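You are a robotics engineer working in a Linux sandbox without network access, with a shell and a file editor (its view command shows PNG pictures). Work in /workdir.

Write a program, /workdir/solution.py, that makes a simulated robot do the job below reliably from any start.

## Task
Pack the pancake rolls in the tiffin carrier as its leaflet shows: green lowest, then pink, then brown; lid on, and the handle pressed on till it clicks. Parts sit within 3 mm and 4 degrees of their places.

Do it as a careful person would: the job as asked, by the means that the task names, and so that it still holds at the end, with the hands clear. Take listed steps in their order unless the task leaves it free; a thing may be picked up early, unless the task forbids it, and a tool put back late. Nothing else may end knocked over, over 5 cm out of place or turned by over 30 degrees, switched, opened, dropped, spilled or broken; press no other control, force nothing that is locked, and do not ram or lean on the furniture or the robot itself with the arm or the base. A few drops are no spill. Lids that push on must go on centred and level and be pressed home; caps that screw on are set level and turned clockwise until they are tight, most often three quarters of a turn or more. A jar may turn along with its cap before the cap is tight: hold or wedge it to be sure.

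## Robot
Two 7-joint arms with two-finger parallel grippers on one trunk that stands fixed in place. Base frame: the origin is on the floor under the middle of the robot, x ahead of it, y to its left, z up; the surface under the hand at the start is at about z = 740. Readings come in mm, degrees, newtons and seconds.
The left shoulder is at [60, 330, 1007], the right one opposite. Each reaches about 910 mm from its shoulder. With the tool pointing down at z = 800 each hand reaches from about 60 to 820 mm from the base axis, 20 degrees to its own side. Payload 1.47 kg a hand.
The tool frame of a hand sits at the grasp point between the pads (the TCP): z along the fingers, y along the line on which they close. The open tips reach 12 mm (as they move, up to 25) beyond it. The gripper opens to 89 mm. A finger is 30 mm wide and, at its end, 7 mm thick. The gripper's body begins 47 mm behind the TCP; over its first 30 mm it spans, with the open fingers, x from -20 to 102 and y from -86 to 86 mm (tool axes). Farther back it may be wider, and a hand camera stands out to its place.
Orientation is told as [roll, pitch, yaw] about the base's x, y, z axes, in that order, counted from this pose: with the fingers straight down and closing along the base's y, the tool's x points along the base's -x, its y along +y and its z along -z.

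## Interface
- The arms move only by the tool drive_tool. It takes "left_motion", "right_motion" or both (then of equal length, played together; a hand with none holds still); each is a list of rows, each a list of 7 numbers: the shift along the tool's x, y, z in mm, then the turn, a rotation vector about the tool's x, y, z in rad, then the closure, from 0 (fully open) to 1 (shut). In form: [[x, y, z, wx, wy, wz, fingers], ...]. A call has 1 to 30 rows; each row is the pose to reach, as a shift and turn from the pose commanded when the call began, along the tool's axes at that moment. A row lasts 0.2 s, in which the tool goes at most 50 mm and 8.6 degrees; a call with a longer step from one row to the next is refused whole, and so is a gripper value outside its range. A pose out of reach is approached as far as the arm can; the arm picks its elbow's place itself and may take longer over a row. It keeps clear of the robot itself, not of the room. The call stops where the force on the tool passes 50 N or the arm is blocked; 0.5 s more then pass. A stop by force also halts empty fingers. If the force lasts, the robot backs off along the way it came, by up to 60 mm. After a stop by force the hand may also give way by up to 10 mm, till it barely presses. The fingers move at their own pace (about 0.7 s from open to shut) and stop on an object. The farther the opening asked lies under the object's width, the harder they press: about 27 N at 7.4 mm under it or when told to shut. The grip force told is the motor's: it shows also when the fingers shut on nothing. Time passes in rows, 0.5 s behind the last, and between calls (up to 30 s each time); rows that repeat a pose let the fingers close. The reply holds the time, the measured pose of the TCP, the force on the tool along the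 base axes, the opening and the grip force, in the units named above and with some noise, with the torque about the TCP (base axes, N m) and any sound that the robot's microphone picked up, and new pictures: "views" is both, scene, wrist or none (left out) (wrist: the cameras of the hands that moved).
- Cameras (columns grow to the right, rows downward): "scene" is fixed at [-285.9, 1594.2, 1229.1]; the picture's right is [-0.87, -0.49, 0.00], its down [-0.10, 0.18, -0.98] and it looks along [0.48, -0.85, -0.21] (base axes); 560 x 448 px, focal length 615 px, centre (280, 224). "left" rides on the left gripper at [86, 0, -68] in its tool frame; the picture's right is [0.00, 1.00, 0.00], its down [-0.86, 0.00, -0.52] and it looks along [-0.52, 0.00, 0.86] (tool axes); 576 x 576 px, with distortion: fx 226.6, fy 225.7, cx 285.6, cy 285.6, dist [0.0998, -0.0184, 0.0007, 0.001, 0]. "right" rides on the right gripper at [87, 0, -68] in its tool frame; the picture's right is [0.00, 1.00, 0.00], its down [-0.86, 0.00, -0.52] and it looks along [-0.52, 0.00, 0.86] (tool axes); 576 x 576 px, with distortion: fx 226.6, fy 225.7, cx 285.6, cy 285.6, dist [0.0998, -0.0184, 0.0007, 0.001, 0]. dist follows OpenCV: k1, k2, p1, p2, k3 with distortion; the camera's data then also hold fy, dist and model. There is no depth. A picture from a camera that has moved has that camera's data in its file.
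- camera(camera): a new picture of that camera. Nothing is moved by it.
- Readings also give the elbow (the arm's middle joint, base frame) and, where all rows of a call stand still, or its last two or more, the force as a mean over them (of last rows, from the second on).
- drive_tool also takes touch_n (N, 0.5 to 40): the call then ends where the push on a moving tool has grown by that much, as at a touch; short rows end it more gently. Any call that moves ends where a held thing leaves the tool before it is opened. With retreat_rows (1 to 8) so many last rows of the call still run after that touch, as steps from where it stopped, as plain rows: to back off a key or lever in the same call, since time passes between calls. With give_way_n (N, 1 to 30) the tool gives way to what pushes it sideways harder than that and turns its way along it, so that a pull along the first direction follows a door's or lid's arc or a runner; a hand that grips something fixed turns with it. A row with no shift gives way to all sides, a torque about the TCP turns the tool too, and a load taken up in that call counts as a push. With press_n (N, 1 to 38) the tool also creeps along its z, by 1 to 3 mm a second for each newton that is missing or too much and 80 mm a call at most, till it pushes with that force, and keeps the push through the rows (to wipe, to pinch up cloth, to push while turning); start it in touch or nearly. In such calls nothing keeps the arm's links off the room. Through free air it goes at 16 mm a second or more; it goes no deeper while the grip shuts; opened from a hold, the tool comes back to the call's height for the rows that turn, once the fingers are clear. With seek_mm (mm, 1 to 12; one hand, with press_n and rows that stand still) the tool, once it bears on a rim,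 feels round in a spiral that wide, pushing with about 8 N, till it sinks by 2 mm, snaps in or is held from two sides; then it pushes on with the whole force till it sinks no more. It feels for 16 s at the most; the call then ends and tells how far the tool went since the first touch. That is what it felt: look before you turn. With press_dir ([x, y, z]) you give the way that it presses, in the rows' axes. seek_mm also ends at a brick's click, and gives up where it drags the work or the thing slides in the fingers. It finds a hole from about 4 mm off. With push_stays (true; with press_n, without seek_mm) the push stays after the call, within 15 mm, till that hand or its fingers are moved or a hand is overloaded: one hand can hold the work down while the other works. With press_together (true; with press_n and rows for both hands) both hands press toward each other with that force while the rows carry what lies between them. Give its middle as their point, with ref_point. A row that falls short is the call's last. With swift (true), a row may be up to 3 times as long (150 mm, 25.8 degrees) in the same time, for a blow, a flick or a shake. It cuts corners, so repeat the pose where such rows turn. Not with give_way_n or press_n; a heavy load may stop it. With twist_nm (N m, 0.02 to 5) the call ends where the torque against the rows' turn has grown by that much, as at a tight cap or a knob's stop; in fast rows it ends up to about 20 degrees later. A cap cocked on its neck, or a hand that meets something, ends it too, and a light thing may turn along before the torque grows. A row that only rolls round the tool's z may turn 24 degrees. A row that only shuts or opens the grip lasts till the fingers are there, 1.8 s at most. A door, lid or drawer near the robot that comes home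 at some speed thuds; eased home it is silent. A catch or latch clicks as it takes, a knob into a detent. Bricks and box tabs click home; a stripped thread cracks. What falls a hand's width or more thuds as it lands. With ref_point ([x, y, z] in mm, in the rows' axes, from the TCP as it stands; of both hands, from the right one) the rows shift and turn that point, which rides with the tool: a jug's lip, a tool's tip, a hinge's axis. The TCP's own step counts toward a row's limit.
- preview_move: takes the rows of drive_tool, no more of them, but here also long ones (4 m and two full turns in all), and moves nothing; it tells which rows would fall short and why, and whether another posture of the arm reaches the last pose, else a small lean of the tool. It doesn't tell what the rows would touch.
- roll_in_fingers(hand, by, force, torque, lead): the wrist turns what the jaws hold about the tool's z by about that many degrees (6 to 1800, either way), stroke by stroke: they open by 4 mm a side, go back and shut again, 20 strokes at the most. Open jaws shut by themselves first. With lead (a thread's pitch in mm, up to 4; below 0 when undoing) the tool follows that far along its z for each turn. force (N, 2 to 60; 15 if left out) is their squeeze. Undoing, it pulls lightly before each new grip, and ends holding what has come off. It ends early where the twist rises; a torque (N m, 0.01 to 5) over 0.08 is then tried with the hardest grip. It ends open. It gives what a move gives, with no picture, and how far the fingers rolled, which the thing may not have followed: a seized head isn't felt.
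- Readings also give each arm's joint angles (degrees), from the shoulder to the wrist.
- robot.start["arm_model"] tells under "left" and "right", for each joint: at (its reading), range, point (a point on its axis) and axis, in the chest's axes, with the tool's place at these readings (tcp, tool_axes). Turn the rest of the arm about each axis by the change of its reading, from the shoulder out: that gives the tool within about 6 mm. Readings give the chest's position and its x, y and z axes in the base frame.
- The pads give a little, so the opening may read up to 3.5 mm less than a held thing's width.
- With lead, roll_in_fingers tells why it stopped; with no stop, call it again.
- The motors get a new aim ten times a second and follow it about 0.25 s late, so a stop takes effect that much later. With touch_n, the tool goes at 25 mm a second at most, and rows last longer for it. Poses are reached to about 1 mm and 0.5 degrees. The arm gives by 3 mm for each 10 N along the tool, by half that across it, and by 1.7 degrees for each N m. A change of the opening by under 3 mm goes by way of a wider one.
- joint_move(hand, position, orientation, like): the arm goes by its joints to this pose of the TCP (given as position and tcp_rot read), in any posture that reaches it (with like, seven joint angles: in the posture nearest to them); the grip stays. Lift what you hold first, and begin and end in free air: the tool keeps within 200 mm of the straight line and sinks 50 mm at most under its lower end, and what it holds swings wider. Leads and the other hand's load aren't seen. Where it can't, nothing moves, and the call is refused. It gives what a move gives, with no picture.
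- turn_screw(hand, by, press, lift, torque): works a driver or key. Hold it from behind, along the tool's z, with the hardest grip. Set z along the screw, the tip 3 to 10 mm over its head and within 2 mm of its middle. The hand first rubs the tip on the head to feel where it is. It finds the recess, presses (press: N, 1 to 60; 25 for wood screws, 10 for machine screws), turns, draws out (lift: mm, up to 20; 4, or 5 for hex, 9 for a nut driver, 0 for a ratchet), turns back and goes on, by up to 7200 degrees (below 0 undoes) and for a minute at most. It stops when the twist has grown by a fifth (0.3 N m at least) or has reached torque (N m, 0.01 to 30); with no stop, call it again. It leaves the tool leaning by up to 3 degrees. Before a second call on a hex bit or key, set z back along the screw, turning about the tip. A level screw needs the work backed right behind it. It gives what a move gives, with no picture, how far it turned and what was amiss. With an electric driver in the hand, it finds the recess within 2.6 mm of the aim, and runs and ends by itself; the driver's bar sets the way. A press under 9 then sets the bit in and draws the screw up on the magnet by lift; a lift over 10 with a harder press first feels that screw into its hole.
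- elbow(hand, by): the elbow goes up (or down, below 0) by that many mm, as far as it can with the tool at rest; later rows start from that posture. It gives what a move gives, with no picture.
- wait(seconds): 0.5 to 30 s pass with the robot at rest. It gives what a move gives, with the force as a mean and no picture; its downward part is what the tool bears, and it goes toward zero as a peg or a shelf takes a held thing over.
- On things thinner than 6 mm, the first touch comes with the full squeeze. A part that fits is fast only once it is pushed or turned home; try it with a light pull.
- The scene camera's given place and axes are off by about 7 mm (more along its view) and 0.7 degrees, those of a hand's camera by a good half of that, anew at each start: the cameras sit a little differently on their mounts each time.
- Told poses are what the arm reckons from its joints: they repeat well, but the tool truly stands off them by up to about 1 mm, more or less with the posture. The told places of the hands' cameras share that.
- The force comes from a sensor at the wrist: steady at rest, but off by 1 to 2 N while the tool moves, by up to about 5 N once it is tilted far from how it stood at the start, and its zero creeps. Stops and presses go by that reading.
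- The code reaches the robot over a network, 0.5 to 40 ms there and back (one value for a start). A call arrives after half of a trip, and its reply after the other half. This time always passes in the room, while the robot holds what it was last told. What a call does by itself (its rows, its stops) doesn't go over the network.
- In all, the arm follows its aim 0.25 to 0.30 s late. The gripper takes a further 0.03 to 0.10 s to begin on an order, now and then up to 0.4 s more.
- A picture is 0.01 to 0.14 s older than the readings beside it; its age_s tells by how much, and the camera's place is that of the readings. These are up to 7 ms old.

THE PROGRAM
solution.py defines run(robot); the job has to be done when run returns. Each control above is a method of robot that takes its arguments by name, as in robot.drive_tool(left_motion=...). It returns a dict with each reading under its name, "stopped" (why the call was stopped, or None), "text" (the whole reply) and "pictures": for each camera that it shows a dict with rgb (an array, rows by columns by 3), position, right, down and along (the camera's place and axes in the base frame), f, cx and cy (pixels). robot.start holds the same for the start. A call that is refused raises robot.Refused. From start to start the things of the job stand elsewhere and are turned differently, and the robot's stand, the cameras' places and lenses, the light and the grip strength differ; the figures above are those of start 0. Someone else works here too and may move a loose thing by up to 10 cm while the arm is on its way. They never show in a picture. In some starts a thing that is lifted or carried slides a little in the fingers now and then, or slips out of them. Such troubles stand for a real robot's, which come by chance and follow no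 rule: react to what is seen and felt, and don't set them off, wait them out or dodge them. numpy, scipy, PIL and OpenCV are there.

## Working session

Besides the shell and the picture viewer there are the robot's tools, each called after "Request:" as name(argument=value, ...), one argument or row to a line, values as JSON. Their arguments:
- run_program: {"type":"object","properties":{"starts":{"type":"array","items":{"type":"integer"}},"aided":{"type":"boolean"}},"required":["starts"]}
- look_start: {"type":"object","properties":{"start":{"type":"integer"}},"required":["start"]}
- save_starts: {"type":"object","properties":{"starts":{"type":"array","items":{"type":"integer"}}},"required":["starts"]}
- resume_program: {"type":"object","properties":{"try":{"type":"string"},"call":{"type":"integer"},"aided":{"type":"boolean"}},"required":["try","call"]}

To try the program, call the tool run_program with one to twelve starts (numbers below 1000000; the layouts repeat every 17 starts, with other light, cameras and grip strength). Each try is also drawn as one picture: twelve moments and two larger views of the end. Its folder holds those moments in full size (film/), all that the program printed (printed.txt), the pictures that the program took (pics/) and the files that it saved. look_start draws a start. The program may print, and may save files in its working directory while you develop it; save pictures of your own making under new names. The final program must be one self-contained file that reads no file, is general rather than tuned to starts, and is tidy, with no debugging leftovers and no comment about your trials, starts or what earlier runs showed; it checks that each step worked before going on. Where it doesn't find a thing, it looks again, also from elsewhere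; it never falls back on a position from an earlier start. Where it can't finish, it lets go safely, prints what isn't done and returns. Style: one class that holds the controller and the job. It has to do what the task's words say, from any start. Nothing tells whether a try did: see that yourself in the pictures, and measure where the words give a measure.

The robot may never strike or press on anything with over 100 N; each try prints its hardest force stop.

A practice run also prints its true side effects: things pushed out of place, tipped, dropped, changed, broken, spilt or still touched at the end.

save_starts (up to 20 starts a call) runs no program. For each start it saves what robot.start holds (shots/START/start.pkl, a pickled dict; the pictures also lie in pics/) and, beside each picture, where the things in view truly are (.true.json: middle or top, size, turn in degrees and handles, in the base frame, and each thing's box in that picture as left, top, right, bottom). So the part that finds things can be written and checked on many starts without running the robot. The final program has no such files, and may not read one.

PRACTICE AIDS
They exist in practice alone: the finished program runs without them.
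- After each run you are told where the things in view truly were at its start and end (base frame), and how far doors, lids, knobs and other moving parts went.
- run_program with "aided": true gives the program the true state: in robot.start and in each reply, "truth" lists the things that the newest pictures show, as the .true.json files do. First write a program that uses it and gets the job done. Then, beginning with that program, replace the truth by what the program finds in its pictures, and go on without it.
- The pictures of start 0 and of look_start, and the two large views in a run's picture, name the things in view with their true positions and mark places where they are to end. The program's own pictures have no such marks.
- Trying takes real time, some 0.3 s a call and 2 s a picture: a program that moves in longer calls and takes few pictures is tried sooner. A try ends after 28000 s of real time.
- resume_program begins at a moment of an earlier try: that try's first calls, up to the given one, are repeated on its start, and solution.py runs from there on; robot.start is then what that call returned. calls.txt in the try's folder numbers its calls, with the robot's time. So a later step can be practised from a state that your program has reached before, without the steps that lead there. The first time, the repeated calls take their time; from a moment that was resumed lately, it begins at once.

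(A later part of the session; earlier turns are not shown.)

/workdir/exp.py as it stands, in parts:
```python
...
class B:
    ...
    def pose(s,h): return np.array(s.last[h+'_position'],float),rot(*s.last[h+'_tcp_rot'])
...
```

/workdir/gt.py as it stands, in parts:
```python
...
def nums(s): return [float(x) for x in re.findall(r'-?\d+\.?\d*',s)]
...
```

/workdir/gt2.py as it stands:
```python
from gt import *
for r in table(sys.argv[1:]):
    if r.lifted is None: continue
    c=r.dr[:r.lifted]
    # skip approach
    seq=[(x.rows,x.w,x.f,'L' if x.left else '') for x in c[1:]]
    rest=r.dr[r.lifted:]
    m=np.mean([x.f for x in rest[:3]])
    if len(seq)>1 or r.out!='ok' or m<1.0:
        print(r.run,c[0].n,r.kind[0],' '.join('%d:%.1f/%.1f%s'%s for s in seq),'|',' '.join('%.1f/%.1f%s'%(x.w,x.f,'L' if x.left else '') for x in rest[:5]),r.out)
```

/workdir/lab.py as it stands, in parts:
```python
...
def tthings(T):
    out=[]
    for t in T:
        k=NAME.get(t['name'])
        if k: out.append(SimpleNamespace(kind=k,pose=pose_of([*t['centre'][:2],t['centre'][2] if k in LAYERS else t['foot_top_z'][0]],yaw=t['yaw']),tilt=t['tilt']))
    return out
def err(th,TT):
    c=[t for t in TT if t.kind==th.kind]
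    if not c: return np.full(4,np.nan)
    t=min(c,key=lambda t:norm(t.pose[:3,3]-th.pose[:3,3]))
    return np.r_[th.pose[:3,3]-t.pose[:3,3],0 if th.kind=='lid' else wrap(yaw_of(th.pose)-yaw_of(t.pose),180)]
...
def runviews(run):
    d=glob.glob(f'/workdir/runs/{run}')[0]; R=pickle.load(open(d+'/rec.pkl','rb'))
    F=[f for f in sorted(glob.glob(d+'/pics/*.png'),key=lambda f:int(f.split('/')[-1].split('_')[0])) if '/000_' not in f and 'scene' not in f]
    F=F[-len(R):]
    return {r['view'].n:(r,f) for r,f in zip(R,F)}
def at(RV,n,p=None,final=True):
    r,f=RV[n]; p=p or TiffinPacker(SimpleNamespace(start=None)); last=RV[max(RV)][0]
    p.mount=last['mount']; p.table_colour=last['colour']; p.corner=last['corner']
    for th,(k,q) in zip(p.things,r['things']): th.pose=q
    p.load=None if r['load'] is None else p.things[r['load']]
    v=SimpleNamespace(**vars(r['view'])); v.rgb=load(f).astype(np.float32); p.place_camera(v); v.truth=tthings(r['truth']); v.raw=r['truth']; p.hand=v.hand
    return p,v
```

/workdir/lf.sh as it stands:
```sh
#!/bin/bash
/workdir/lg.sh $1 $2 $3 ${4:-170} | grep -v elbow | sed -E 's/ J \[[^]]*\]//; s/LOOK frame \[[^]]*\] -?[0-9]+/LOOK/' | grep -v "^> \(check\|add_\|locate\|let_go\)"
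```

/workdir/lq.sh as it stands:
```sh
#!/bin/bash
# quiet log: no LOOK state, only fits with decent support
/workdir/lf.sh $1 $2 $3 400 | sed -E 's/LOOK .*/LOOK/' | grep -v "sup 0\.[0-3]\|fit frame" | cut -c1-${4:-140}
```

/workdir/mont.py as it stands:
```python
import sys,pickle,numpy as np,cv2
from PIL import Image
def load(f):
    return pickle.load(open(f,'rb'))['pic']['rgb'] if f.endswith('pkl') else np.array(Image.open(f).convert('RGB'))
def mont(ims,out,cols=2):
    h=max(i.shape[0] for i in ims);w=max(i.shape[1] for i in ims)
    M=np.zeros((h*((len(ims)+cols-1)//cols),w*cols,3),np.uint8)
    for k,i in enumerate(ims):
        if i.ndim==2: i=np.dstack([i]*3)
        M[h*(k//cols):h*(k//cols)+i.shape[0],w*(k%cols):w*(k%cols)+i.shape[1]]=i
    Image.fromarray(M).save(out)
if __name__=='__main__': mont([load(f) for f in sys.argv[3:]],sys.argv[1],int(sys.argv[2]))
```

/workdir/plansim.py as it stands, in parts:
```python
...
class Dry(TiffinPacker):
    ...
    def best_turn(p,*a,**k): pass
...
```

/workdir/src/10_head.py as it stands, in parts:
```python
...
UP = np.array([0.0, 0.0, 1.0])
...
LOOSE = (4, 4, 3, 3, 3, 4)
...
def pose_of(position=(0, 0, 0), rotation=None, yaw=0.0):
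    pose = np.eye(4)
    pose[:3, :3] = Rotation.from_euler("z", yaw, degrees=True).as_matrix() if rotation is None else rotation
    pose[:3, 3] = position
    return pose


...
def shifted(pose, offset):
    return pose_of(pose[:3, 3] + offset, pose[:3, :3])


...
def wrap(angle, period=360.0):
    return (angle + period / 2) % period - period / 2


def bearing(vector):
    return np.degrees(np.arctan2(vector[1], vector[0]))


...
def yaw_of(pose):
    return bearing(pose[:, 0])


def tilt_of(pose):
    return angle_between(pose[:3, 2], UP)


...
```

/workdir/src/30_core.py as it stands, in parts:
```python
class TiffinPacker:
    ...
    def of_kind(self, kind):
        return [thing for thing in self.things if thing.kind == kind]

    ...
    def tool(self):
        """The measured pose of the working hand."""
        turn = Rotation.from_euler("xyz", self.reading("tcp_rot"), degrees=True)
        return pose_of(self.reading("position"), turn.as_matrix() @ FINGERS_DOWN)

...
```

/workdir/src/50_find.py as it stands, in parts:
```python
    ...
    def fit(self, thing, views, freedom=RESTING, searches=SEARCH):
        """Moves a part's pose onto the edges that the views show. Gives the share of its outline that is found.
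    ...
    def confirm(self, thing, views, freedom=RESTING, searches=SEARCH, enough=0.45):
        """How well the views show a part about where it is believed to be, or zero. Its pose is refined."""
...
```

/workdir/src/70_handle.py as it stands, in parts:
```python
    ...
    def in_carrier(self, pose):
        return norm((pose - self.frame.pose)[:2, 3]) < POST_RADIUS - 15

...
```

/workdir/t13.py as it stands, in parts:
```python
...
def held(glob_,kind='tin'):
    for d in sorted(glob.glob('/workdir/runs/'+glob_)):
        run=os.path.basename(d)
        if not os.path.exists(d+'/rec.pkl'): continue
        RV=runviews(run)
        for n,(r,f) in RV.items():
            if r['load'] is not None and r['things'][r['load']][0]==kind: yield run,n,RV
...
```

```bash
cd /workdir && export OMP_NUM_THREADS=1 OPENBLAS_NUM_THREADS=1; cat > t17.py <<'EOF'
# top tin relative to the posts
from lab import *
import os,re
A=[]
for d in sorted(glob.glob('/workdir/runs/'+sys.argv[1])):
    run=os.path.basename(d); RV=runviews(run); L=open(d+'/log.txt').read()
    ns=[int(n) for n in re.findall(r'fit frame \[(\d+)\] ',L)]; R=[]
    for n in sorted(set(ns)):
        if RV[n][0]['load'] is not None: continue
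        p,v=at(RV,n); 
        tins=sorted([t for t in p.of_kind('tin') if t.pose is not None and p.in_carrier(t.pose)],key=lambda t:t.pose[2,3])
        if not tins or p.in_carrier(p.of_kind('lid')[0].pose): continue
        t=tins[-1]
        if not p.confirm(t,[v],(4,4,1,.3,.3,3)): continue
        f=p.frame; f.pose=pose_of(t.pose[:3,3]-(5+45*(len(tins)-1))*UP,yaw=yaw_of(f.pose))
        s=p.fit(f,[v],(3,3,.2,.02,.02,1),(7,5,3,2,2))
        e=(err(t,v.truth)-err(f,v.truth))[:3]@f.pose[:3,:3]; m=(t.pose-f.pose)[:3,3]@f.pose[:3,:3]
        R.append([len(tins),s,*e[:2],*m[:2],*(err(f,v.truth)[:3]@f.pose[:3,:3])[:2]])
    R=np.array(R); A.append(R)
    print(run,*['| n%d sup %.2f e %s sd %s m %s'%((R[:,0]==k).sum(),R[R[:,0]==k,1].min(),R[R[:,0]==k,2:4].mean(0).round(1),R[R[:,0]==k,2:4].std(0).round(1),R[R[:,0]==k,4:6][-1].round(1)) for k in (1,2,3) if (R[:,0]==k).any()],flush=True)
A=np.vstack(A); print(np.nanmean(A,0),np.nanstd(A,0))
EOF
(python t17.py '045_start[35]*' > /tmp/a.txt 2>&1 &  python t17.py '045_start6*' > /tmp/b.txt 2>&1; wait; cat /tmp/a.txt /tmp/b.txt | sed -E 's/ +/ /g; s/\[ /[/g')
```

```text
045_start36 | n6 sup 0.83 e [-0.1 -0.6] sd [0.2 0. ] m [0.9 -0.5] | n6 sup 0.89 e [-0. -0.3] sd [0.3 0.1] m [2.2 -0.3] | n7 sup 0.62 e [0.1 -0.2] sd [0.2 0.2] m [-0.9 -0.1]
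045_start50 | n10 sup 0.79 e [0.5 -0.8] sd [0.2 0.2] m [-1.4 1.1] | n8 sup 0.76 e [0.7 0. ] sd [0.6 0.2] m [-1.8 0.9] | n7 sup 0.77 e [0.6 0.1] sd [0.7 0.3] m [-1.7 1. ]
045_start51 | n7 sup 0.80 e [0.7 0.4] sd [0.6 0.1] m [-0.2 0.4] | n12 sup 0.85 e [-0.1 -0.2] sd [0.1 0.7] m [-1. -1.] | n6 sup 0.61 e [-0.1 -0.5] sd [0.2 0.2] m [0.8 1.3]
045_start54 | n7 sup 0.75 e [0.1 -0.3] sd [0.1 0.1] m [-0.2 0.6] | n6 sup 0.88 e [0.5 -0.5] sd [0.4 0.1] m [-0.1 0.3] | n7 sup 0.41 e [0.3 -0.4] sd [0.5 0.1] m [0.3 0.5]
045_start55 | n6 sup 0.84 e [-0.1 0. ] sd [0.4 0.1] m [-1.2 0.1] | n6 sup 0.90 e [-0.5 0.1] sd [0.3 0.1] m [-0.9 1.1] | n6 sup 0.40 e [-0.1 0.7] sd [0.1 0.2] m [-0. 0.9]
045_start57 | n6 sup 0.83 e [-0.3 -0.1] sd [0.4 0. ] m [0.1 -0.1] | n6 sup 0.87 e [0.1 -0.2] sd [0.1 0.1] m [-0.9 0.8] | n7 sup 0.63 e [-0.2 -0.7] sd [0.3 0.2] m [0. -0.8]
045_start59 | n6 sup 0.82 e [0.5 0.1] sd [0.1 0.1] m [-0.5 1.1] | n6 sup 0.85 e [-0.1 0.5] sd [0.1 0.4] m [0.9 1.1] | n8 sup 0.59 e [0.6 0.7] sd [0.1 0.2] m [0.7 1.8]
[2. 0.83 0.15 -0.13 -0.16 0.39 -0.24 0. ] [0.81 0.11 0.49 0.49 0.9 0.77 0.88 0.94]
045_start60 | n6 sup 0.71 e [0.1 0.4] sd [0.2 0. ] m [-0.1 0.5] | n9 sup 0.72 e [0.6 -0. ] sd [0.2 0.1] m [0.3 0. ] | n6 sup 0.59 e [0.6 0.1] sd [0.1 0.2] m [0.6 -0. ]
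045_start63 | n6 sup 0.85 e [-0.4 -0.5] sd [0.6 0.1] m [1.3 -0.6] | n6 sup 0.87 e [-0.1 0.4] sd [0.3 0.1] m [-1.1 1.2] | n6 sup 0.63 e [-0.1 -0.3] sd [0.1 0.1] m [-1.2 0.8]
045_start65 | n7 sup 0.87 e [0.1 0.2] sd [0.2 0.1] m [-0.9 1.2] | n6 sup 0.88 e [-0.5 0.5] sd [0.6 0.1] m [1.9 -0.4] | n7 sup 0.69 e [-0.1 0.8] sd [0.1 0.1] m [0.2 0.8]
045_start66 | n6 sup 0.79 e [0.5 0.2] sd [0.2 0.2] m [0.5 -0.8] | n6 sup 0.90 e [0.2 0.1] sd [0.1 0.1] m [1.3 -0.9] | n6 sup 0.71 e [0.2 0.5] sd [0.3 0.2] m [1.2 -0.5]
045_start67 | n7 sup 0.69 e [0.4 0.3] sd [0.3 0.2] m [-0.8 1.4] | n7 sup 0.67 e [1.3 -0.3] sd [1.2 0.2] m [-0.8 2.5] | n6 sup 0.70 e [1.2 -0.3] sd [0.2 0.2] m [-2. 2.5]
[1.99 0.84 0.3 0.13 0.07 0.46 0.1 -0.26] [0.81 0.09 0.65 0.37 0.96 1.03 0.86 0.53]
```

```bash
cd /workdir && export OMP_NUM_THREADS=1 OPENBLAS_NUM_THREADS=1; cat > t18.py <<'EOF'
# where does a tin's landing error come from
from gt import *
import os
A=[]
for d in sorted(glob.glob('/workdir/runs/'+sys.argv[1])):
    run=os.path.basename(d); RV=runviews(run); L=open(d+'/log.txt').read()
    for seg in L.split('> thread_tin')[1:]:
        seg=seg.split('misfit tin')[0]
        if '!!' in seg or '> let_go' not in seg: continue
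        pre,post=seg.split('> let_go')[:2]
        looks=[int(n) for n in re.findall(r'#(\d+) LOOK',pre)]; n3=int(re.findall(r'#(\d+) LOOK',post)[0])
        D=[x for x in map(drives,pre.splitlines()) if x]; O=[x for x in map(drives,post.splitlines()) if x]
        p,v=at(RV,looks[-1]); v0=at(RV,looks[-2])[1]; t=p.load; f=p.frame; p.in_hand=inv(v.tool)@t.pose
        p.confirm(t,[v],LOOSE,(24,16,10,6,4,3,2),enough=.3); p.best_turn(t,[v],12,.5); p.in_hand=inv(v.tool)@t.pose
        F0=f.pose; R=F0[:3,:3]; rel=lambda a,b:((a-b)[:3,3]@R)[:2]
        m=re.findall(r'fit frame \[\d+, \d+\] sup \S+ \[([^]]*)\]',pre)[-1]; Fb=pose_of(nums(m))
        s=p.fit(f,[v,v0],(3,3,.2,.02,.02,1),(7,5,3,2,2)); F1=f.pose
        s2=p.fit(f,[v],(3,3,.2,.02,.02,1),(7,5,3,2,2)); F2=f.pose
        T1,T2=D[-1].T@p.in_hand,O[0].T@p.in_hand
        q,w=at(RV,n3); u=q.things[RV[looks[-1]][0]['load']]; q.confirm(u,[w],(4,4,1,.3,.3,3)); q.frame.pose=shifted(q.frame.pose,wrap(u.pose[2,3]-q.frame.pose[2,3]-5,45)*UP); q.fit(q.frame,[w],(3,3,.2,.02,.02,1),(7,5,3,2,2))
        row=np.r_[rel(u.pose,q.frame.pose),rel(T1,Fb),rel(T2,Fb),rel(T1,F1),rel(T2,F1),rel(T1,F2),rel(T2,F2),s,s2]; A.append(row)
pickle.dump(np.array(A),open(sys.argv[2],'wb'))
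EOF
(python t18.py '045_start[35]*' /tmp/a.pkl &  python t18.py '045_start6*' /tmp/b.pkl; wait); python - <<'EOF'
import pickle,numpy as np
np.set_printoptions(precision=2,suppress=True,linewidth=170)
A=np.vstack([pickle.load(open(f'/tmp/{x}.pkl','rb')) for x in 'ab']); print(len(A),'final rms',np.sqrt((A[:,:2]**2).mean(0)),'sup',A[:,-2:].min(0))
for i,n in enumerate(['touch-belief','open-belief','touch-2view','open-2view','touch-1view','open-1view']):
    b=A[:,2+2*i:4+2*i]; print(n,'rms',np.sqrt((b**2).mean(0)),'resid',np.sqrt(((A[:,:2]-b)**2).mean(0)),'max',abs(A[:,:2]-b).max(0))
EOF
```

```text
36 final rms [0.85 0.91] sup [0.65 0.42]
touch-belief rms [0.46 0.5 ] resid [0.84 0.73] max [2.42 2.63]
open-belief rms [0.45 0.46] resid [0.9  0.74] max [2.95 2.9 ]
touch-2view rms [0.76 0.89] resid [0.56 0.69] max [2.13 1.6 ]
open-2view rms [0.71 0.83] resid [0.6  0.66] max [2.13 1.5 ]
touch-1view rms [1.02 0.87] resid [0.93 0.68] max [3.34 1.44]
open-1view rms [1.   0.83] resid [0.96 0.67] max [3.41 1.72]
```

```bash
cd /workdir && for s in 55 50 59 60; do tail -1 runs/045_start$s/log.txt | sed -E 's/.*\) \[/[/'; done; grep -n "^!!" runs/045_start55/log.txt | head
```

```text
['#141 the tin did not go down the posts', '#164 the tin did not go down the posts', '#186 the tin did not go down the posts', '#204 something has been moved at the tin'] calls 552 pics 110 t 1038.2 cpu 118 elbow -291.1
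['#175 the hand was stopped on its way', '#186 the green has left the hand', '#232 the green has left the hand', '#470 the hand was stopped on its way', '#477 the tin has left the hand'] calls 673 pics 125 t 1263.0 cpu 123 elbow -267.1
['#78 the fingers met something beside the tin', '#93 something has been moved at the tin'] calls 487 pics 100 t 907.2 cpu 100 elbow -277.8
['#226 the pink has left the hand', '#334 the pink has left the hand', '#384 the pink has left the hand'] calls 627 pics 122 t 1129.2 cpu 111 elbow -267.9
264:!! thread_tin RuntimeError('the tin did not go down the posts')
298:!! thread_tin RuntimeError('the tin did not go down the posts')
331:!! thread_tin RuntimeError('the tin did not go down the posts')
361:!! pick_up RuntimeError('something has been moved at the tin')
```

```bash
cd /workdir && cat > ls.sh <<'EOF'
#!/bin/bash
sed -n $2,$3p /workdir/runs/$1/log.txt | sed -E "s/ J \[[^]]*\]//; s/ +/ /g; s/\[ /[/g; s/ drive//; s/\{'touch_n': ([0-9.]+)\}/{\1}/; s/\['stopped in row ([0-9]+)[^:]*: (.{25}).*/STOP\1 \2/" | uniq | cut -c1-${4:-150}
EOF
chmod +x ls.sh; ./ls.sh 045_start55 218 278; ./ls.sh 045_start55 332 362
```

```text
 fit frame [111] sup 0.86 [655.1 120.6 740.4] -89.7 moved 0.5 0.1 err [-0. 0.5 0.4] yaw 0.3 tilt 0.1/0
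> pick_up tin left [542.7 379.2 790.9 45.1 -0.1 4.2]
 #112 t196 l 10 [539.3 375.6 958.8] [0.1 4.4 -135. ] F [-0.1 0. -0.2] w 24.3 0.0 
 #113 t197 elbow l 0 {'by': -17.878490958380027} [539.4 376.1 958.8] [0.1 4.4 -135. ] F [-0.2 0.1 -0.2] w 24.3 0.0 
 #114 t202 l 6 {3} [539.3 375.7 850. ] [-0.3 4. -134.9] F [-0.4 -0.1 -0.1] w 24.3 0.0 
 #115 LOOK frame [655.0, 120.0] -90 
 fit tin [115] sup 0.70 [592.3 331.4 744.8] 45.1 moved 0.6 0.2 err [-0.8 0.4 1.3] yaw 0.1 tilt 0.2/0
 fit tin [115] sup 0.70 [592.3 331.4 744.8] 45.2 moved 0.7 0.2 err [-0.8 0.4 1.3] yaw 0.2 tilt 0.2/0
 fit tin [115] sup 0.70 [592.4 331.3 744.5] 45.1 moved 0.3 0.2 err [-0.7 0.3 1. ] yaw 0.1 tilt 0.3/0
 #116 t207 l 15 {3} [542.8 379.6 790.1] [0.2 4. -134.9] F [0. -0.2 -0.2] w 24.3 0.0 
 #117 t209 l 5 [542.8 379.5 790. ] [0. 3.9 -134.9] F [0. -0.5 -0.3] w 5.8 19.8 
 #118 t210 l 6 [542.5 380. 840.2] [0. 3.9 -134.9] F [-0.1 0. -1.9] w 5.8 19.7 
> thread_tin 
 #119 LOOK frame [655.0, 120.0] -90 
> check_load 
 fit tin [119] sup 0.53 [592.1 332.8 794.3] 43.1 moved 1.3 2.0 err [0.2 0.9 0.8] yaw 22.1 tilt 0.1/0
 fit tin [119] sup 0.50 [593. 331.2 793.6] 44.8 moved 1.1 0.9 err [1.3 -0.8 0.1] yaw 23.8 tilt 0.9/0
> locate_carrier 
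 #120 t214 l 14 [610.3 75.5 985.1] [0.1 0.3 -149.3] F [-0.2 0. -1.6] w 5.8 20.3 
 #121 LOOK frame [655.0, 120.0] -90 
 fit frame [121] sup 0.87 [655.1 120.9 740.8] -89.7 moved 0.5 0.1 err [-0. 0.9 0.8] yaw 0.3 tilt 0.1/0
 #122 t216 elbow l 0 {'by': 15.290305640541758} [610.8 77.5 985.6] [0.1 0.2 -149.1] F [0.1 0.3 -1.3] w 5.8 20.4 
 #123 t219 l 12 [588.7 101.6 980.7] [0. 4.2 -76.4] F [-0.4 0.2 -1.5] w 5.8 20.7 
 #124 LOOK frame [655.0, 120.0] -90 ti(1.0,0.0,957|-10,0)
> check_load 
 fit tin [124] sup 0.60 [654.7 119.9 934.4] 87.6 moved 0.6 2.5 err [-0.3 0.9 -0.1] yaw 7.6 tilt 0.1/0
 fit tin [124] sup 0.65 [653.8 119.9 935.3] 89.6 moved 1.2 0.6 err [-1.1 0.9 0.8] yaw 9.6 tilt 0.4/0
 fit frame [124, 121] sup 0.85 [655. 120.5 741. ] -89.9 moved 0.5 0.3 err [-0.1 0.2 1. ] yaw 0.1 tilt 0.2/0
 #125 t221 l 3 [591. 96.7 979.7] [0.4 3.8 -72.1] F [-0.1 0.1 -1.9] w 5.8 20.4 
 #126 t224 l 9 {4} [591.6 98.4 940.5] [0.2 3.9 -71.6] F [0.1 -0.1 -1.6] w 5.8 20.9 
 #127 t226 l 20 {3} [592. 97.2 931.5] [0.5 4.1 -71.8] F [-0.2 -0.1 -1.2] w 5.8 20.4 STOP9 the force on the tool cha
 #128 t227 l 3 [591.2 97.3 938.7] [0.2 4.1 -71.8] F [-0.2 0.2 -1.5] w 5.8 20.5 
 #129 t228 l 2 {4} [591.4 98.7 941.6] [0.2 4.1 -71.8] F [-0.1 0.1 -1.8] w 5.8 20.2 
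 #130 t231 l 21 {3} [592.5 98.4 931. ] [0.4 4.2 -71.7] F [0.3 0.2 -0.4] w 5.8 20.3 STOP10 the force on the tool cha
 #131 t232 l 3 [591.6 98.8 938.8] [0.2 4.1 -71.8] F [0. 0.1 -1.9] w 5.8 20.1 
 #132 t233 l 2 {4} [591.4 95.8 940.4] [0.2 4.1 -71.8] F [-0.2 0. -1.9] w 5.8 20.3 
 #133 t235 l 20 {3} [592. 95. 930.3] [0.9 3.9 -72.1] F [0.7 -0.5 -0.2] w 5.8 20.6 STOP10 the force on the tool cha
 #134 t236 l 3 [591.5 95.5 938.4] [0.3 3.7 -72.1] F [0. 0.2 -1.6] w 5.8 20.0 
 #135 t238 l 3 {4} [591.3 99.9 940.6] [0.6 3.9 -71.7] F [0. 0.1 -1.8] w 5.8 20.2 
 #136 t240 l 20 {3} [591.8 100.1 932. ] [0.6 3.9 -71.7] F [-0.4 -0.1 -0.4] w 5.8 19.8 STOP9 the force on the tool cha
 #137 t241 l 3 [591. 100. 939.8] [0.3 4. -71.7] F [-0.2 0.2 -1.7] w 5.8 19.9 
 #138 t242 l 3 {4} [591.8 94.2 940.2] [0.2 3.9 -72.2] F [-0.3 0.1 -1.4] w 5.8 20.1 
 #139 t245 l 20 {3} [592. 94. 930.3] [0.6 4.4 -72. ] F [-0.1 0.1 -0.8] w 5.8 20.2 STOP10 the force on the tool cha
 #140 t246 l 3 [591.6 93.8 938.5] [0.4 3.9 -72.1] F [-0.1 -0.1 -1.4] w 5.8 20.3 
 #141 t248 l 6 {8} [591.4 97.7 979.8] [0.3 3.9 -71.6] F [-0.1 0.4 -2. ] w 5.8 20.9 
!! thread_tin RuntimeError('the tin did not go down the posts')
> thread_tin 
 #142 LOOK frame [655.0, 120.0] -90 ti(-1.0,1.0,956|-5,0)
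> check_load 
 fit tin [142] sup 0.66 [654.8 121.7 935.6] 90.7 moved 1.0 0.7 err [-1.2 0.6 2.1] yaw 5.7 tilt 0.5/0
 fit tin [142] sup 0.68 [654.8 121.7 935.6] 90.7 moved 1.0 0.7 err [-1.2 0.5 2.1] yaw 5.7 tilt 0.5/0
> locate_carrier 
 #143 t250 elbow l 0 {'by': 24.223246158434222} [591.5 97.7 979.5] [0.3 3.9 -71.6] F [-0.1 0. -1.6] w 5.8 20.2 
 #144 t253 l 12 [610.3 76.6 985.3] [0. 0.2 -149.4] F [-0.3 0.5 -1.7] w 5.8 20.1 
 #145 LOOK frame [655.0, 120.0] -90 
 fit frame [145] sup 0.84 [654.4 119.9 740.9] -90.4 moved 0.8 0.4 err [-0.7 -0.1 0.9] yaw -0.4 tilt 0.1/0
 #146 t256 l 11 [589.2 102.3 979.1] [0. 3.5 -78. ] F [0. 0.2 -1.4] w 5.8 20.5 
 #147 LOOK frame [655.0, 120.0] -90 ti(2.0,1.0,955|-12,0)
> check_load 
 fit tin [147] sup 0.63 [654.4 118.7 934.3] 88.8 moved 0.3 0.7 err [-1.3 0.7 1.8] yaw 10.8 tilt 0.6/0
> put_aside 
 #187 LOOK frame [654.0, 119.0] -92 ti(1.0,1.0,956|-6,0)
> check_load 
 fit tin [187] sup 0.68 [653.7 119. 935.3] 88.8 moved 0.3 0.4 err [-1.3 0.9 1.8] yaw 6.8 tilt 0.3/0
 fit tin [187] sup 0.67 [653.7 119. 935.3] 88.8 moved 0.3 0.4 err [-1.3 0.9 1.8] yaw 6.8 tilt 0.3/0
 #188 t322 l 7 [521.4 126.4 975.9] [0.2 2.9 -125.7] F [0.1 -0.3 -1.9] w 5.8 20.5 
 #189 t323 elbow l 0 {'by': -24.652040815864474} [521.5 127.6 976.6] [0.3 2.9 -125.6] F [0.2 0.3 -1.9] w 5.8 19.9 
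 #190 t326 l 13 [406.1 176.6 971.8] [0.4 2.6 145.7] F [-0.2 0.2 -1.7] w 5.8 20.1 
 #191 t331 l 4 {3} [406. 176. 880.5] [0.3 2.7 145.7] F [-0.1 0.2 -1.9] w 5.8 20.8 
 #192 t332 elbow l 0 {'by': -30.185756323427565} [407. 176.8 880.7] [0.3 2.7 145.7] F [-0.4 0. -1.8] w 5.8 20.0 
 #193 t334 l 3 {3} [405.8 176.5 834.1] [0.3 2.7 145.7] F [-0.6 0. -1.8] w 5.8 20.3 
 #194 t337 l 10 {4} [406. 177.2 792.3] [0.3 2.7 145.7] F [-0.3 -0.2 -1.7] w 5.8 20.6 
 #195 t339 l 9 {2} [406.4 177.3 786. ] [0.6 2.6 145.7] F [-0.6 0. 0.3] w 5.8 20.4 STOP7 the force on the tool cha
> let_go 
 #196 t340 l 5 [406.4 177.3 786. ] [0.6 2.6 145.7] F [-0.6 0.2 -0.4] w 16.0 0.0 
 #197 t342 l 6 [405.2 178.3 826.4] [0.6 2.6 145.7] F [0.1 0. -0.5] w 16.0 0.0 
> add_part tin 
> locate_carrier 
 #198 t344 l 7 [505.9 165.3 962.9] [0.6 11. 145.6] F [0. 0.1 -0.4] w 16.0 0.0 
 #199 t345 elbow l 0 {'by': -21.17262716152646} [505.6 165.4 962.6] [0.4 11.2 145.7] F [-0.2 0.1 -0.4] w 16.0 0.0 
 #200 t346 l 4 [606.5 151.6 968.4] [0.1 20. 145.9] F [-0.3 0.2 -0.4] w 16.0 0.0 
 #201 LOOK frame [654.0, 119.0] -92 
 fit frame [201] sup 0.85 [653.8 119.2 740.9] -91.5 moved 0.3 0.4 err [-0.3 0.2 0.9] yaw 0.5 tilt 0.1/0
> pick_up tin left [419.5 168.8 785.8 -46.1 0. 4. ]
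 #202 t350 l 7 [416.8 171.8 957.2] [-0.3 4.1 133.8] F [0. 0. -0.4] w 24.0 0.1 
 #203 t355 l 6 {3} [415.8 171.5 846.3] [-0.2 4. 133.8] F [-0.1 -0.1 -0.4] w 24.0 0.0 
 #204 LOOK frame [654.0, 119.0] -92 
 fit tin [204] sup 0.75 [367.9 119.8 740.5] -41.6 moved 2.2 4.5 err [-0. -0.2 1. ] yaw 16.4 tilt 0.2/0
 fit tin [204] sup 0.81 [367.8 119.9 740.5] -58.2 moved 0.1 0.6 err [-0.1 -0.1 1. ] yaw -0.2 tilt 0.2/0
!! pick_up RuntimeError('something has been moved at the tin')
> add_part tin 
```

```bash
cd /workdir && python - <<'EOF'
from lab import *
RV=runviews('045_start55'); ims=[]
for n in (115,119,124,142):
    p,v=at(RV,n); ims.append(np.clip(v.rgb*1.2,0,255).astype(np.uint8))
mont(ims,'/tmp/a.png',2)
from t13 import held
last=None
for run,n,RV in held('045*'):
    r=RV[n][0]; T=tthings(r['truth']); P=r['things'][r['load']][1]; c=[t for t in T if t.kind=='tin']
    if not c: continue
    t=min(c,key=lambda t:norm((t.pose-P)[:3,3])); tool=r['view'].tool
    az=bearing(tool[:3,1])+90
    if (run,r['load'])!=last: print('\n',run[4:],'tilt %.0f'%(180-tilt_of(tool)),end=': ')
    last=(run,r['load'])
    loc=(t.pose-tool)[:3,3]@pose_of(yaw=az)[:3,:3]
    print('%.0f(%.0f,%.0f)'%(wrap(yaw_of(t.pose)-az,180),loc[0],loc[2]),end=' ')
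EOF
```

```text
 start36 tilt 4: -1(1,-46) -3(-1,-52) -3(1,-54) 
 start36 tilt 19: 0(5,-45) 1(4,-47) -0(4,-47) 
 start36 tilt 19: -0(4,-46) 0(4,-48) 1(5,-47) 
 start50 tilt 19: -1(5,-46) -1(5,-46) -1(5,-51) 
 start50 tilt 19: -0(5,-44) -1(6,-53) -1(5,-54) 
 start50 tilt 19: -1(4,-46) -37(-41,-187) 0(4,-45) 0(4,-46) 1(4,-47) 
 start51 tilt 19: -1(4,-47) -1(4,-47) -1(4,-47) 
 start51 tilt 19: 0(3,-47) -0(4,-46) -1(4,-46) 
 start51 tilt 19: -0(4,-46) 0(4,-47) -0(4,-47) 
 start54 tilt 19: -0(5,-46) -0(5,-47) -0(5,-45) 
 start54 tilt 19: 0(5,-45) 0(5,-45) 1(5,-46) 
 start54 tilt 19: -1(5,-45) -0(5,-46) -0(5,-46) 
 start55 tilt 4: -24(1,-46) -24(-0,-53) -24(1,-48) -23(2,-47) -24(0,-52) -24(1,-47) -24(2,-47) -24(-0,-51) -23(2,-47) -24(1,-46) 1(3,-46) 0(2,-46) 0(2,-46) 
 start55 tilt 19: 0(5,-46) 1(4,-47) 0(4,-47) 
 start55 tilt 19: 0(4,-46) -0(5,-46) 1(4,-47) 
 start57 tilt 19: 0(4,-45) -0(5,-45) -0(6,-53) 
 start57 tilt 19: 0(4,-46) 0(5,-47) 0(5,-47) 
 start57 tilt 19: -0(4,-44) -1(4,-46) -1(4,-46) 
 start59 tilt 19: -1(4,-44) -0(4,-44) -1(5,-44) 
 start59 tilt 19: -1(4,-45) -0(4,-47) -0(4,-48) 
 start59 tilt 19: -1(4,-46) -0(5,-47) -1(4,-46) 
 start60 tilt 19: 1(4,-46) 1(5,-47) 1(4,-46) 
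 start60 tilt 19: 0(5,-46) 0(4,-46) 0(4,-47) 
 start60 tilt 19: -1(5,-45) -0(4,-46) -1(5,-48) 
 start63 tilt 4: 0(1,-47) 1(2,-49) 0(2,-47) 
 start63 tilt 19: 0(4,-45) 1(4,-47) 1(5,-47) 
 start63 tilt 19: 1(4,-45) 1(4,-47) 1(5,-46) 
 start65 tilt 19: -1(4,-46) -1(4,-47) -0(4,-46) 
 start65 tilt 19: -1(4,-46) -0(4,-46) -1(4,-46) 
 start65 tilt 19: 0(4,-45) -0(6,-55) 0(5,-54) 
 start66 tilt 19: 1(3,-46) 1(4,-47) 1(4,-46) 
 start66 tilt 19: -0(4,-46) 0(4,-47) 0(5,-47) 
 start66 tilt 4: 1(1,-47) 1(8,-68) 1(2,-47) 
 start67 tilt 19: -0(4,-45) -1(4,-45) -1(5,-45) 
 start67 tilt 19: -1(4,-46) -1(4,-46) -1(4,-46) 
 start67 tilt 19: -1(5,-46) -1(4,-46) -0(4,-46) 
```

View /tmp/a.png

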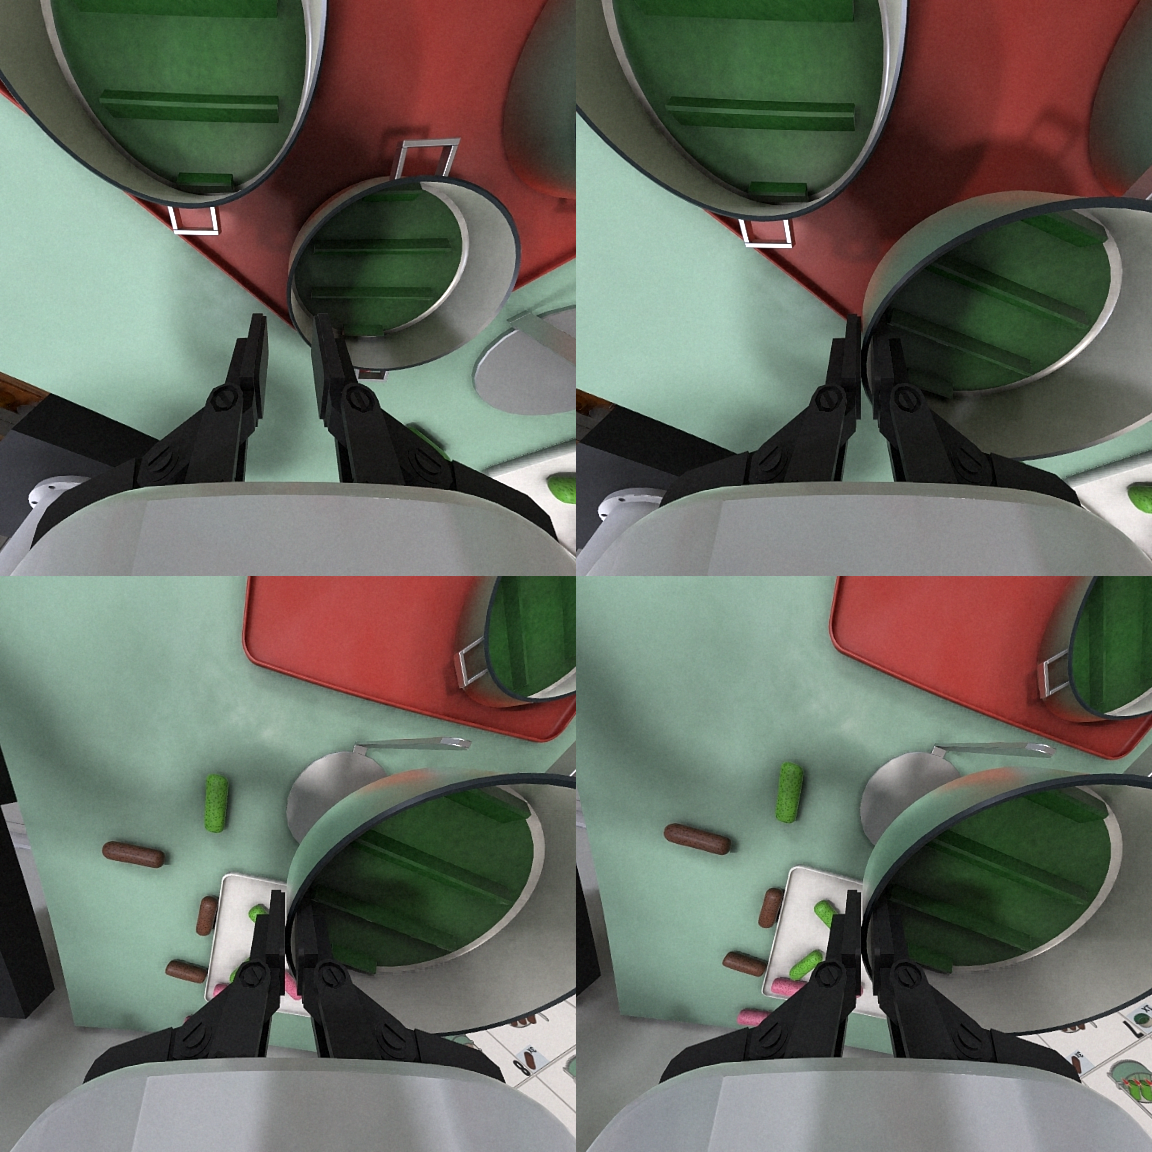

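```bash
cd /workdir && grep -o "#[0-9]* LOOK frame [^]]*\] [-0-9]*" runs/045_start50/log.txt | awk '{k=$4$5$6; if(k!=p) print; p=k}'; ./lq.sh 045_start59 76 94 130; python gt2.py '045*' | grep "lost\|5:3"
```

```text
#15 LOOK frame [744.0, 51.0] 179
#139 LOOK frame [743.0, 51.0] 179
#406 LOOK frame [743.0, 52.0] 179
#460 LOOK frame [735.0, 50.0] 177
#535 LOOK frame [734.0, 51.0] 178
 #76 LOOK
 fit tin [76] sup 0.79 [543.2 280.6 745] 45.0 moved 0.3 0.1 err [0.2 0.6 1.5] yaw -0.0 tilt 0.2/0
 fit tin [76] sup 0.79 [543.2 280.7 745] 45.0 moved 0.0 0.0 err [0.2 0.6 1.5] yaw -0.0 tilt 0.2/0
 #77 t128 l 15 {3} [582.7 222.1 814.7] [-0.2 19.2 -135.4] F [0.4 0.1 0.3] w 24.3 0.0 ['TOUCH10']
 #78 t129 l 2 [576.3 215.7 846] [-0.2 19.2 -134.9] F [0.3 0.3 -0.2] w 24.3 0.0 
!! pick_up RuntimeError('the fingers met something beside the tin')
 #79 t132 l 11 [567.1 19.6 968.7] [-0.3 19.3 -134.9] F [0.6 0.1 0.2] w 24.3 0.0 
 #80 LOOK
> pick_up tin left [491.1 326.9 789.2 45 0 19]
 #82 t138 l 10 [476.8 313.1 959.2] [0.2 18.8 -134.9] F [0.4 0.3 -0.2] w 24.3 0.1 
 #83 t142 l 4 {3} [477.1 313.3 868.6] [0.1 18.8 -134.9] F [0.3 0.5 -0.2] w 24.3 0.1 
 #85 t145 l 2 {3} [476.9 313 846.1] [0.1 18.8 -134.9] F [0.4 0.1 -0.2] w 24.3 0.1 
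 #86 LOOK
> search tin 
 #87 t148 l 8 [500.9 237.5 986.6] [-0.3 19.2 -135] F [0.6 0.1 0] w 24.3 0.0 
 #88 LOOK
 fit tin [88] sup 0.68 [560.7 306.3 744.8] 1.3 moved 2.3 1.3 err [0.7 0.3 1.3] yaw -43.7 tilt 0.0/0
 fit tin [88] sup 0.68 [560.7 306.3 744.8] 0.0 moved 2.3 0.0 err [0.7 0.3 1.3] yaw -45.0 tilt 0.0/0
 fit tin [88] sup 0.79 [560.6 306.2 745.2] 44.7 moved 0.4 1.4 err [0.6 0.2 1.7] yaw -0.3 tilt 0.0/0
 #90 t152 l 2 [520.7 280.9 972.3] [0 6.4 -135.3] F [0.4 -1 0] w 24.3 0.0 
 #92 t154 l 2 [530 305.9 965.4] [-0.1 0 -134.7] F [0.3 0.2 0.1] w 24.3 0.0 
 #93 LOOK
 fit tin [88, 93] sup 0.79 [560.7 306.3 745] 44.6 moved 0.2 0.1 
 fit tin [88, 93] sup 0.79 [560.7 306.3 745] 44.6 moved 0.0 0.0 
!! pick_up RuntimeError('something has been moved at the tin')
 #94 t158 l 10 [568.4 19.4 968.1] [-0.1 19.8 -134.9] F [0.4 0.5 -0.1] w 24.3 0.1 
045_start50 168 g 10:25.1/1.0 1:25.1/0.7 1:25.1/1.0 1:25.1/1.4 | 25.1/1.3 24.3/0.0L 24.3/0.0 24.3/0.1 24.3/0.1 lost
045_start50 212 g 10:24.3/1.9 | 24.0/0.4L 24.0/0.5 24.0/0.5 24.0/0.1 24.0/0.1 lost
045_start50 237 g 10:24.8/0.1 1:24.8/0.1 1:24.8/0.0 1:24.8/0.0 5:35.6/0.0 10:24.3/0.8 1:24.3/1.3 1:24.3/0.8 1:24.3/0.2 | 24.0/0.6 24.0/0.7 24.0/0.3 24.0/1.0 24.0/0.7 ok
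045_start50 297 g 10:24.0/0.3 1:24.0/0.1 1:24.0/0.7 1:24.0/0.2 5:35.9/0.0 10:22.4/2.2 | 22.4/2.0 22.4/1.9 22.4/1.9 22.4/1.2 22.4/2.2 ok
045_start51 181 g 10:24.4/0.0L 10:24.4/0.1 1:24.4/0.0 1:24.4/0.0 1:24.4/0.2 5:36.3/0.0 10:23.7/0.3 1:23.7/1.0 1:23.7/0.5 1:23.7/0.6 5:35.6/0.0 10:23.2/1.5 | 23.2/1.0 23.2/1.6 23.2/1.0 23.2/1.1 23.2/0.5 ok
045_start54 163 g 10:24.8/1.6 | 24.1/0.0L 24.1/0.1 24.1/0.0 24.1/0.1 lost
045_start60 211 p 10:25.2/1.0 1:25.2/1.2 1:25.2/1.4 1:25.2/0.8 | 28.9/0.3L 24.7/0.1 24.7/0.0 24.7/0.0 lost
045_start60 311 p 10:23.7/1.7 | 24.4/1.3L 23.9/0.1 23.9/0.0 23.9/0.1 23.9/0.1 lost
045_start60 362 p 10:24.4/1.2 1:24.4/0.7 1:24.4/1.6 1:24.4/1.1 | 24.7/2.9L 23.9/0.1 23.9/0.1 23.9/0.0 23.9/0.0 lost
045_start60 419 p 10:24.4/1.0 1:24.4/0.6 1:24.4/0.7 1:24.4/0.9 5:35.9/0.1 10:23.7/0.5 1:23.7/0.5 1:23.7/0.9 1:23.7/0.5 5:35.6/0.1 10:22.9/1.2 | 22.9/1.3 22.9/0.8 22.9/0.9 22.9/0.5 22.9/1.6 ok
045_start60 509 b 10:24.7/0.8L 10:24.7/1.2 1:24.7/0.3 1:24.7/0.5 1:24.7/0.4 5:35.6/0.1 10:24.4/1.3 | 23.9/0.9L 23.9/0.5 23.9/1.1 23.9/1.3 23.9/1.4 ok
045_start63 151 g 10:25.2/0.7L 10:25.2/0.6 1:25.2/0.7 1:25.2/1.2 1:25.2/1.0 5:36.0/0.1 10:24.0/1.8 | 23.6/1.3 23.6/1.6 23.6/1.5 23.6/1.3 23.6/1.2 ok
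045_start65 338 b 10:24.5/0.9L 10:24.5/0.2 1:24.5/0.8 1:24.5/0.8 1:24.5/0.7 5:36.0/0.1 10:23.4/0.7 1:23.4/1.0 1:23.4/0.8 1:23.4/1.3 | 23.4/1.2 23.4/1.3 23.4/1.3 23.4/0.8 23.4/1.3 ok
045_start66 76 b 10:24.8/1.2L 10:24.8/0.5 1:24.8/0.2 1:24.8/0.6 1:24.8/0.3 5:35.6/0.1 10:24.0/0.5 1:24.0/0.8 1:24.0/1.1 1:24.0/1.0 | 24.0/0.7 24.0/1.6 24.0/0.3 24.0/0.7 24.0/0.5 ok
045_start66 192 g 10:26.4/0.0L 10:24.4/0.7 1:24.4/0.9 1:24.4/0.7 1:24.4/0.2 5:36.4/0.0 10:24.0/0.5 1:24.0/1.6 1:24.0/0.9 1:24.0/0.4 | 23.6/1.0 23.6/1.3 24.0/1.3 23.6/0.8 24.0/0.9 ok
045_start67 147 g 10:24.4/0.5L 10:24.4/1.1 1:24.4/0.4 1:24.4/0.6 1:24.4/1.2 5:35.1/0.1 10:23.7/1.0 1:23.9/0.9 1:23.9/0.6 1:23.7/0.4 | 23.9/1.1 23.7/1.3 23.7/0.4 23.7/0.7 23.7/0.9 ok
045_start67 398 b 10:26.8/0.0L 10:24.7/0.6 1:24.7/0.7 1:24.7/0.0 1:24.7/0.7 5:35.6/0.0 10:23.9/0.6 1:23.9/0.8 1:23.9/0.8 1:23.9/0.8 | 23.9/1.3 23.9/0.6 23.9/0.2 23.9/0.8 23.9/0.8 ok
```

```bash
cd /workdir && grep -n "LOOK frame" runs/045_start50/log.txt | awk -F'#' '{split($2,a," "); if (a[1]>=420 && a[1]<=465) print}' | sed -E 's/gr\([^)]*\) ?//g' | cut -c1-170; ./lq.sh 045_start50 440 460 130
```

```text
751:   #425 LOOK frame [743.0, 52.0] 179 ti(3.0,-0.9,767|-1,0) pi(44.0,-2.2,806|-1,0) ti(2.0,-1.0,812|-1,0)
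757:   #429 LOOK frame [743.0, 52.0] 179 ti(3.0,-0.9,767|-1,0) pi(44.0,-2.2,806|-1,0) ti(2.0,-1.0,812|-1,0) pi(-28.0,-0.5,856|0,1)
770:   #434 LOOK frame [743.0, 52.0] 179 ti(3.0,-0.9,767|-1,0) pi(-39.0,0.3,806|0,0) pi(44.0,-2.2,806|-1,0) ti(2.0,-1.0,812|-1,0)
785:   #442 LOOK frame [743.0, 52.0] 179 ti(3.0,-0.9,767|-1,0) pi(-39.0,0.3,806|0,0) pi(44.0,-2.2,806|-1,0) ti(2.0,-1.0,812|-1,0)
794:   #449 LOOK frame [743.0, 52.0] 179 ti(3.0,-0.9,767|-1,0) pi(-39.0,0.3,806|0,0) pi(44.0,-2.2,806|-1,0) ti(2.0,-1.0,812|-1,0)
800:   #451 LOOK frame [743.0, 52.0] 179 ti(3.0,-0.9,767|-1,0) pi(-39.0,0.3,806|0,0) pi(44.0,-2.2,806|-1,0) ti(2.0,-1.0,812|-1,0)
806:   #455 LOOK frame [743.0, 52.0] 179 ti(3.0,-0.9,767|-1,0) pi(-39.0,0.3,806|0,0) pi(44.0,-2.2,806|-1,0) ti(2.0,-1.0,812|-1,0) pi(3.0,0.1,856|-1,1)
818:   #460 LOOK frame [735.0, 50.0] 177 ti(2.0,-0.9,767|-1,0) pi(2.0,-0.9,806|-2,0) pi(-39.1,-0.0,806|0,0) pi(43.2,-2.7,806|-2,0) ti(2.0,-0.9,812|-1,0)
831:   #462 LOOK frame [735.0, 50.0] 177 ti(2.0,-0.9,767|-1,0) pi(2.0,-0.9,806|-2,0) pi(-39.1,-0.0,806|0,0) pi(43.2,-2.7,806|-2,0) ti(2.0,-0.9,812|-1,0)
837:   #465 LOOK frame [735.0, 50.0] 177 ti(2.0,-0.9,767|-1,0) pi(2.0,-0.9,806|-2,0) pi(-39.1,-0.0,806|0,0) pi(43.2,-2.7,806|-2,0) ti(2.0,-0.9,812|-1,0)
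 #441 t832 l 6 {3} [568.9 -152.4 837.3] [6.9 -0.2 178.4] F [-0.2 0.5 -0.1] w 35.9 0.0 
 #442 LOOK
 fit pink [442] sup 0.76 [567.8 -164 756.1] 177.8 moved 1.7 0.7 err [-0.2 -1 0.1] yaw -0.2 tilt 0.0/0
 #443 t836 l 14 {3} [567.7 -161.3 778.2] [7.1 0.4 177.9] F [-0.1 0.5 0.1] w 35.9 0.2 
 #444 t839 l 10 [567.7 -161.3 778.4] [7.1 0.4 177.9] F [0.1 0.4 0.7] w 24.8 0.9 
 #445 t840 l 1 [567.7 -161.3 778.4] [7.1 0.4 177.9] F [0 0.5 0.7] w 24.8 1.1 
 #446 t840 l 1 [567.7 -161.3 778.4] [7.1 0.4 177.9] F [0 0.5 0.7] w 24.8 1.3 
 #447 t841 l 1 [567.7 -161.3 778.4] [7.1 0.4 177.9] F [-0.1 0.5 0.8] w 24.8 1.4 
 #448 t843 l 6 [568.6 -161.2 827.8] [6.9 -0.2 177.9] F [-0.2 0.6 -0.3] w 24.8 1.5 
> lay_roll 0 
 #449 LOOK
 fit pink [449] sup 0.65 [568.2 -163.8 806] 177.9 moved 0.3 0.0 err [0.2 0.2 -0] yaw -0.1 tilt 0.2/1
 fit pink [449] sup 0.65 [568.2 -163.8 806] 177.9 moved 0.2 0.0 err [0.2 0.2 -0] yaw -0.1 tilt 0.2/1
 #450 t847 l 18 [647.2 26.4 974.3] [0.2 -0.1 -92.2] F [0.1 0.4 -0.2] w 24.8 1.1 
 #451 LOOK
 fit tin [451] sup 0.75 [740.3 51.5 790.4] -2.0 moved 1.1 0.1 err [-0.7 -1.5 0.9] yaw 0.0 tilt 0.1/0
 #453 t850 l 3 [700.6 66.5 965.9] [7.1 -0.2 -91.9] F [0.3 0.8 -0.5] w 24.8 1.1 
 #454 t855 l 5 {3} [736.8 51.4 878] [7.1 -0.2 -92] F [0.2 0.5 -0.3] w 24.8 1.5 
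 #455 LOOK
 fit pink [455] sup 0.72 [739.4 50.8 856] -92.0 moved 0.3 0.0 err [-0.6 -1.2 0] yaw -0.0 tilt 0.2/1
 fit tin [455, 451] sup 0.75 [740.5 51.4 790.3] -2.0 moved 0.2 0.2 err [-0.5 -1.5 0.8] yaw 0.0 tilt 0.2/0
 #456 t860 l 14 {2} [738.4 52.5 830.5] [6.9 0.3 -91.9] F [0.2 0.6 -0.5] w 24.8 1.3 
 #457 t861 l 5 [738.4 52.5 830.4] [6.9 0.3 -91.9] F [0.3 0.7 0.1] w 29.7 0.0 
 #458 t863 l 5 [734 53.4 869.8] [6.9 0.3 -91.9] F [3.2 1 -1.6] w 28.9 0.1 
 #459 t866 l 15 [689 23.8 968.2] [-0.2 19.7 -152.6] F [0.3 0.7 0] w 29.7 0.0 
 #460 LOOK
 fit tin [460] sup 0.78 [733 49.3 790.2] -4.1 moved 7.8 2.1 err [0 -1.7 0.7] yaw -0.1 tilt 0.0/0
 fit pink [460] sup 0.94 [732.8 48.8 806.4] -94.4 moved 8.1 2.4 err [-0.2 -2.2 0.4] yaw 0.6 tilt 0.0/0
 misfit pink 0.19 [-0.2 -0.5 16.2]
 fit pink [460] sup 0.90 [773.2 46.1 806.1] 87.6 moved 10.3 1.4 err [-0.8 -1.9 0.1] yaw 0.6 tilt 0.0/0
 misfit pink 0.59 [40.3 -0.4 15.9]
 fit pink [460] sup 0.97 [691.6 53.7 806.9] -94.2 moved 7.8 2.0 err [-0.4 -1.3 0.9] yaw 0.8 tilt 0.0/0
 misfit pink 0.49 [-41.6 1.4 16.7]
> complete tin 
```

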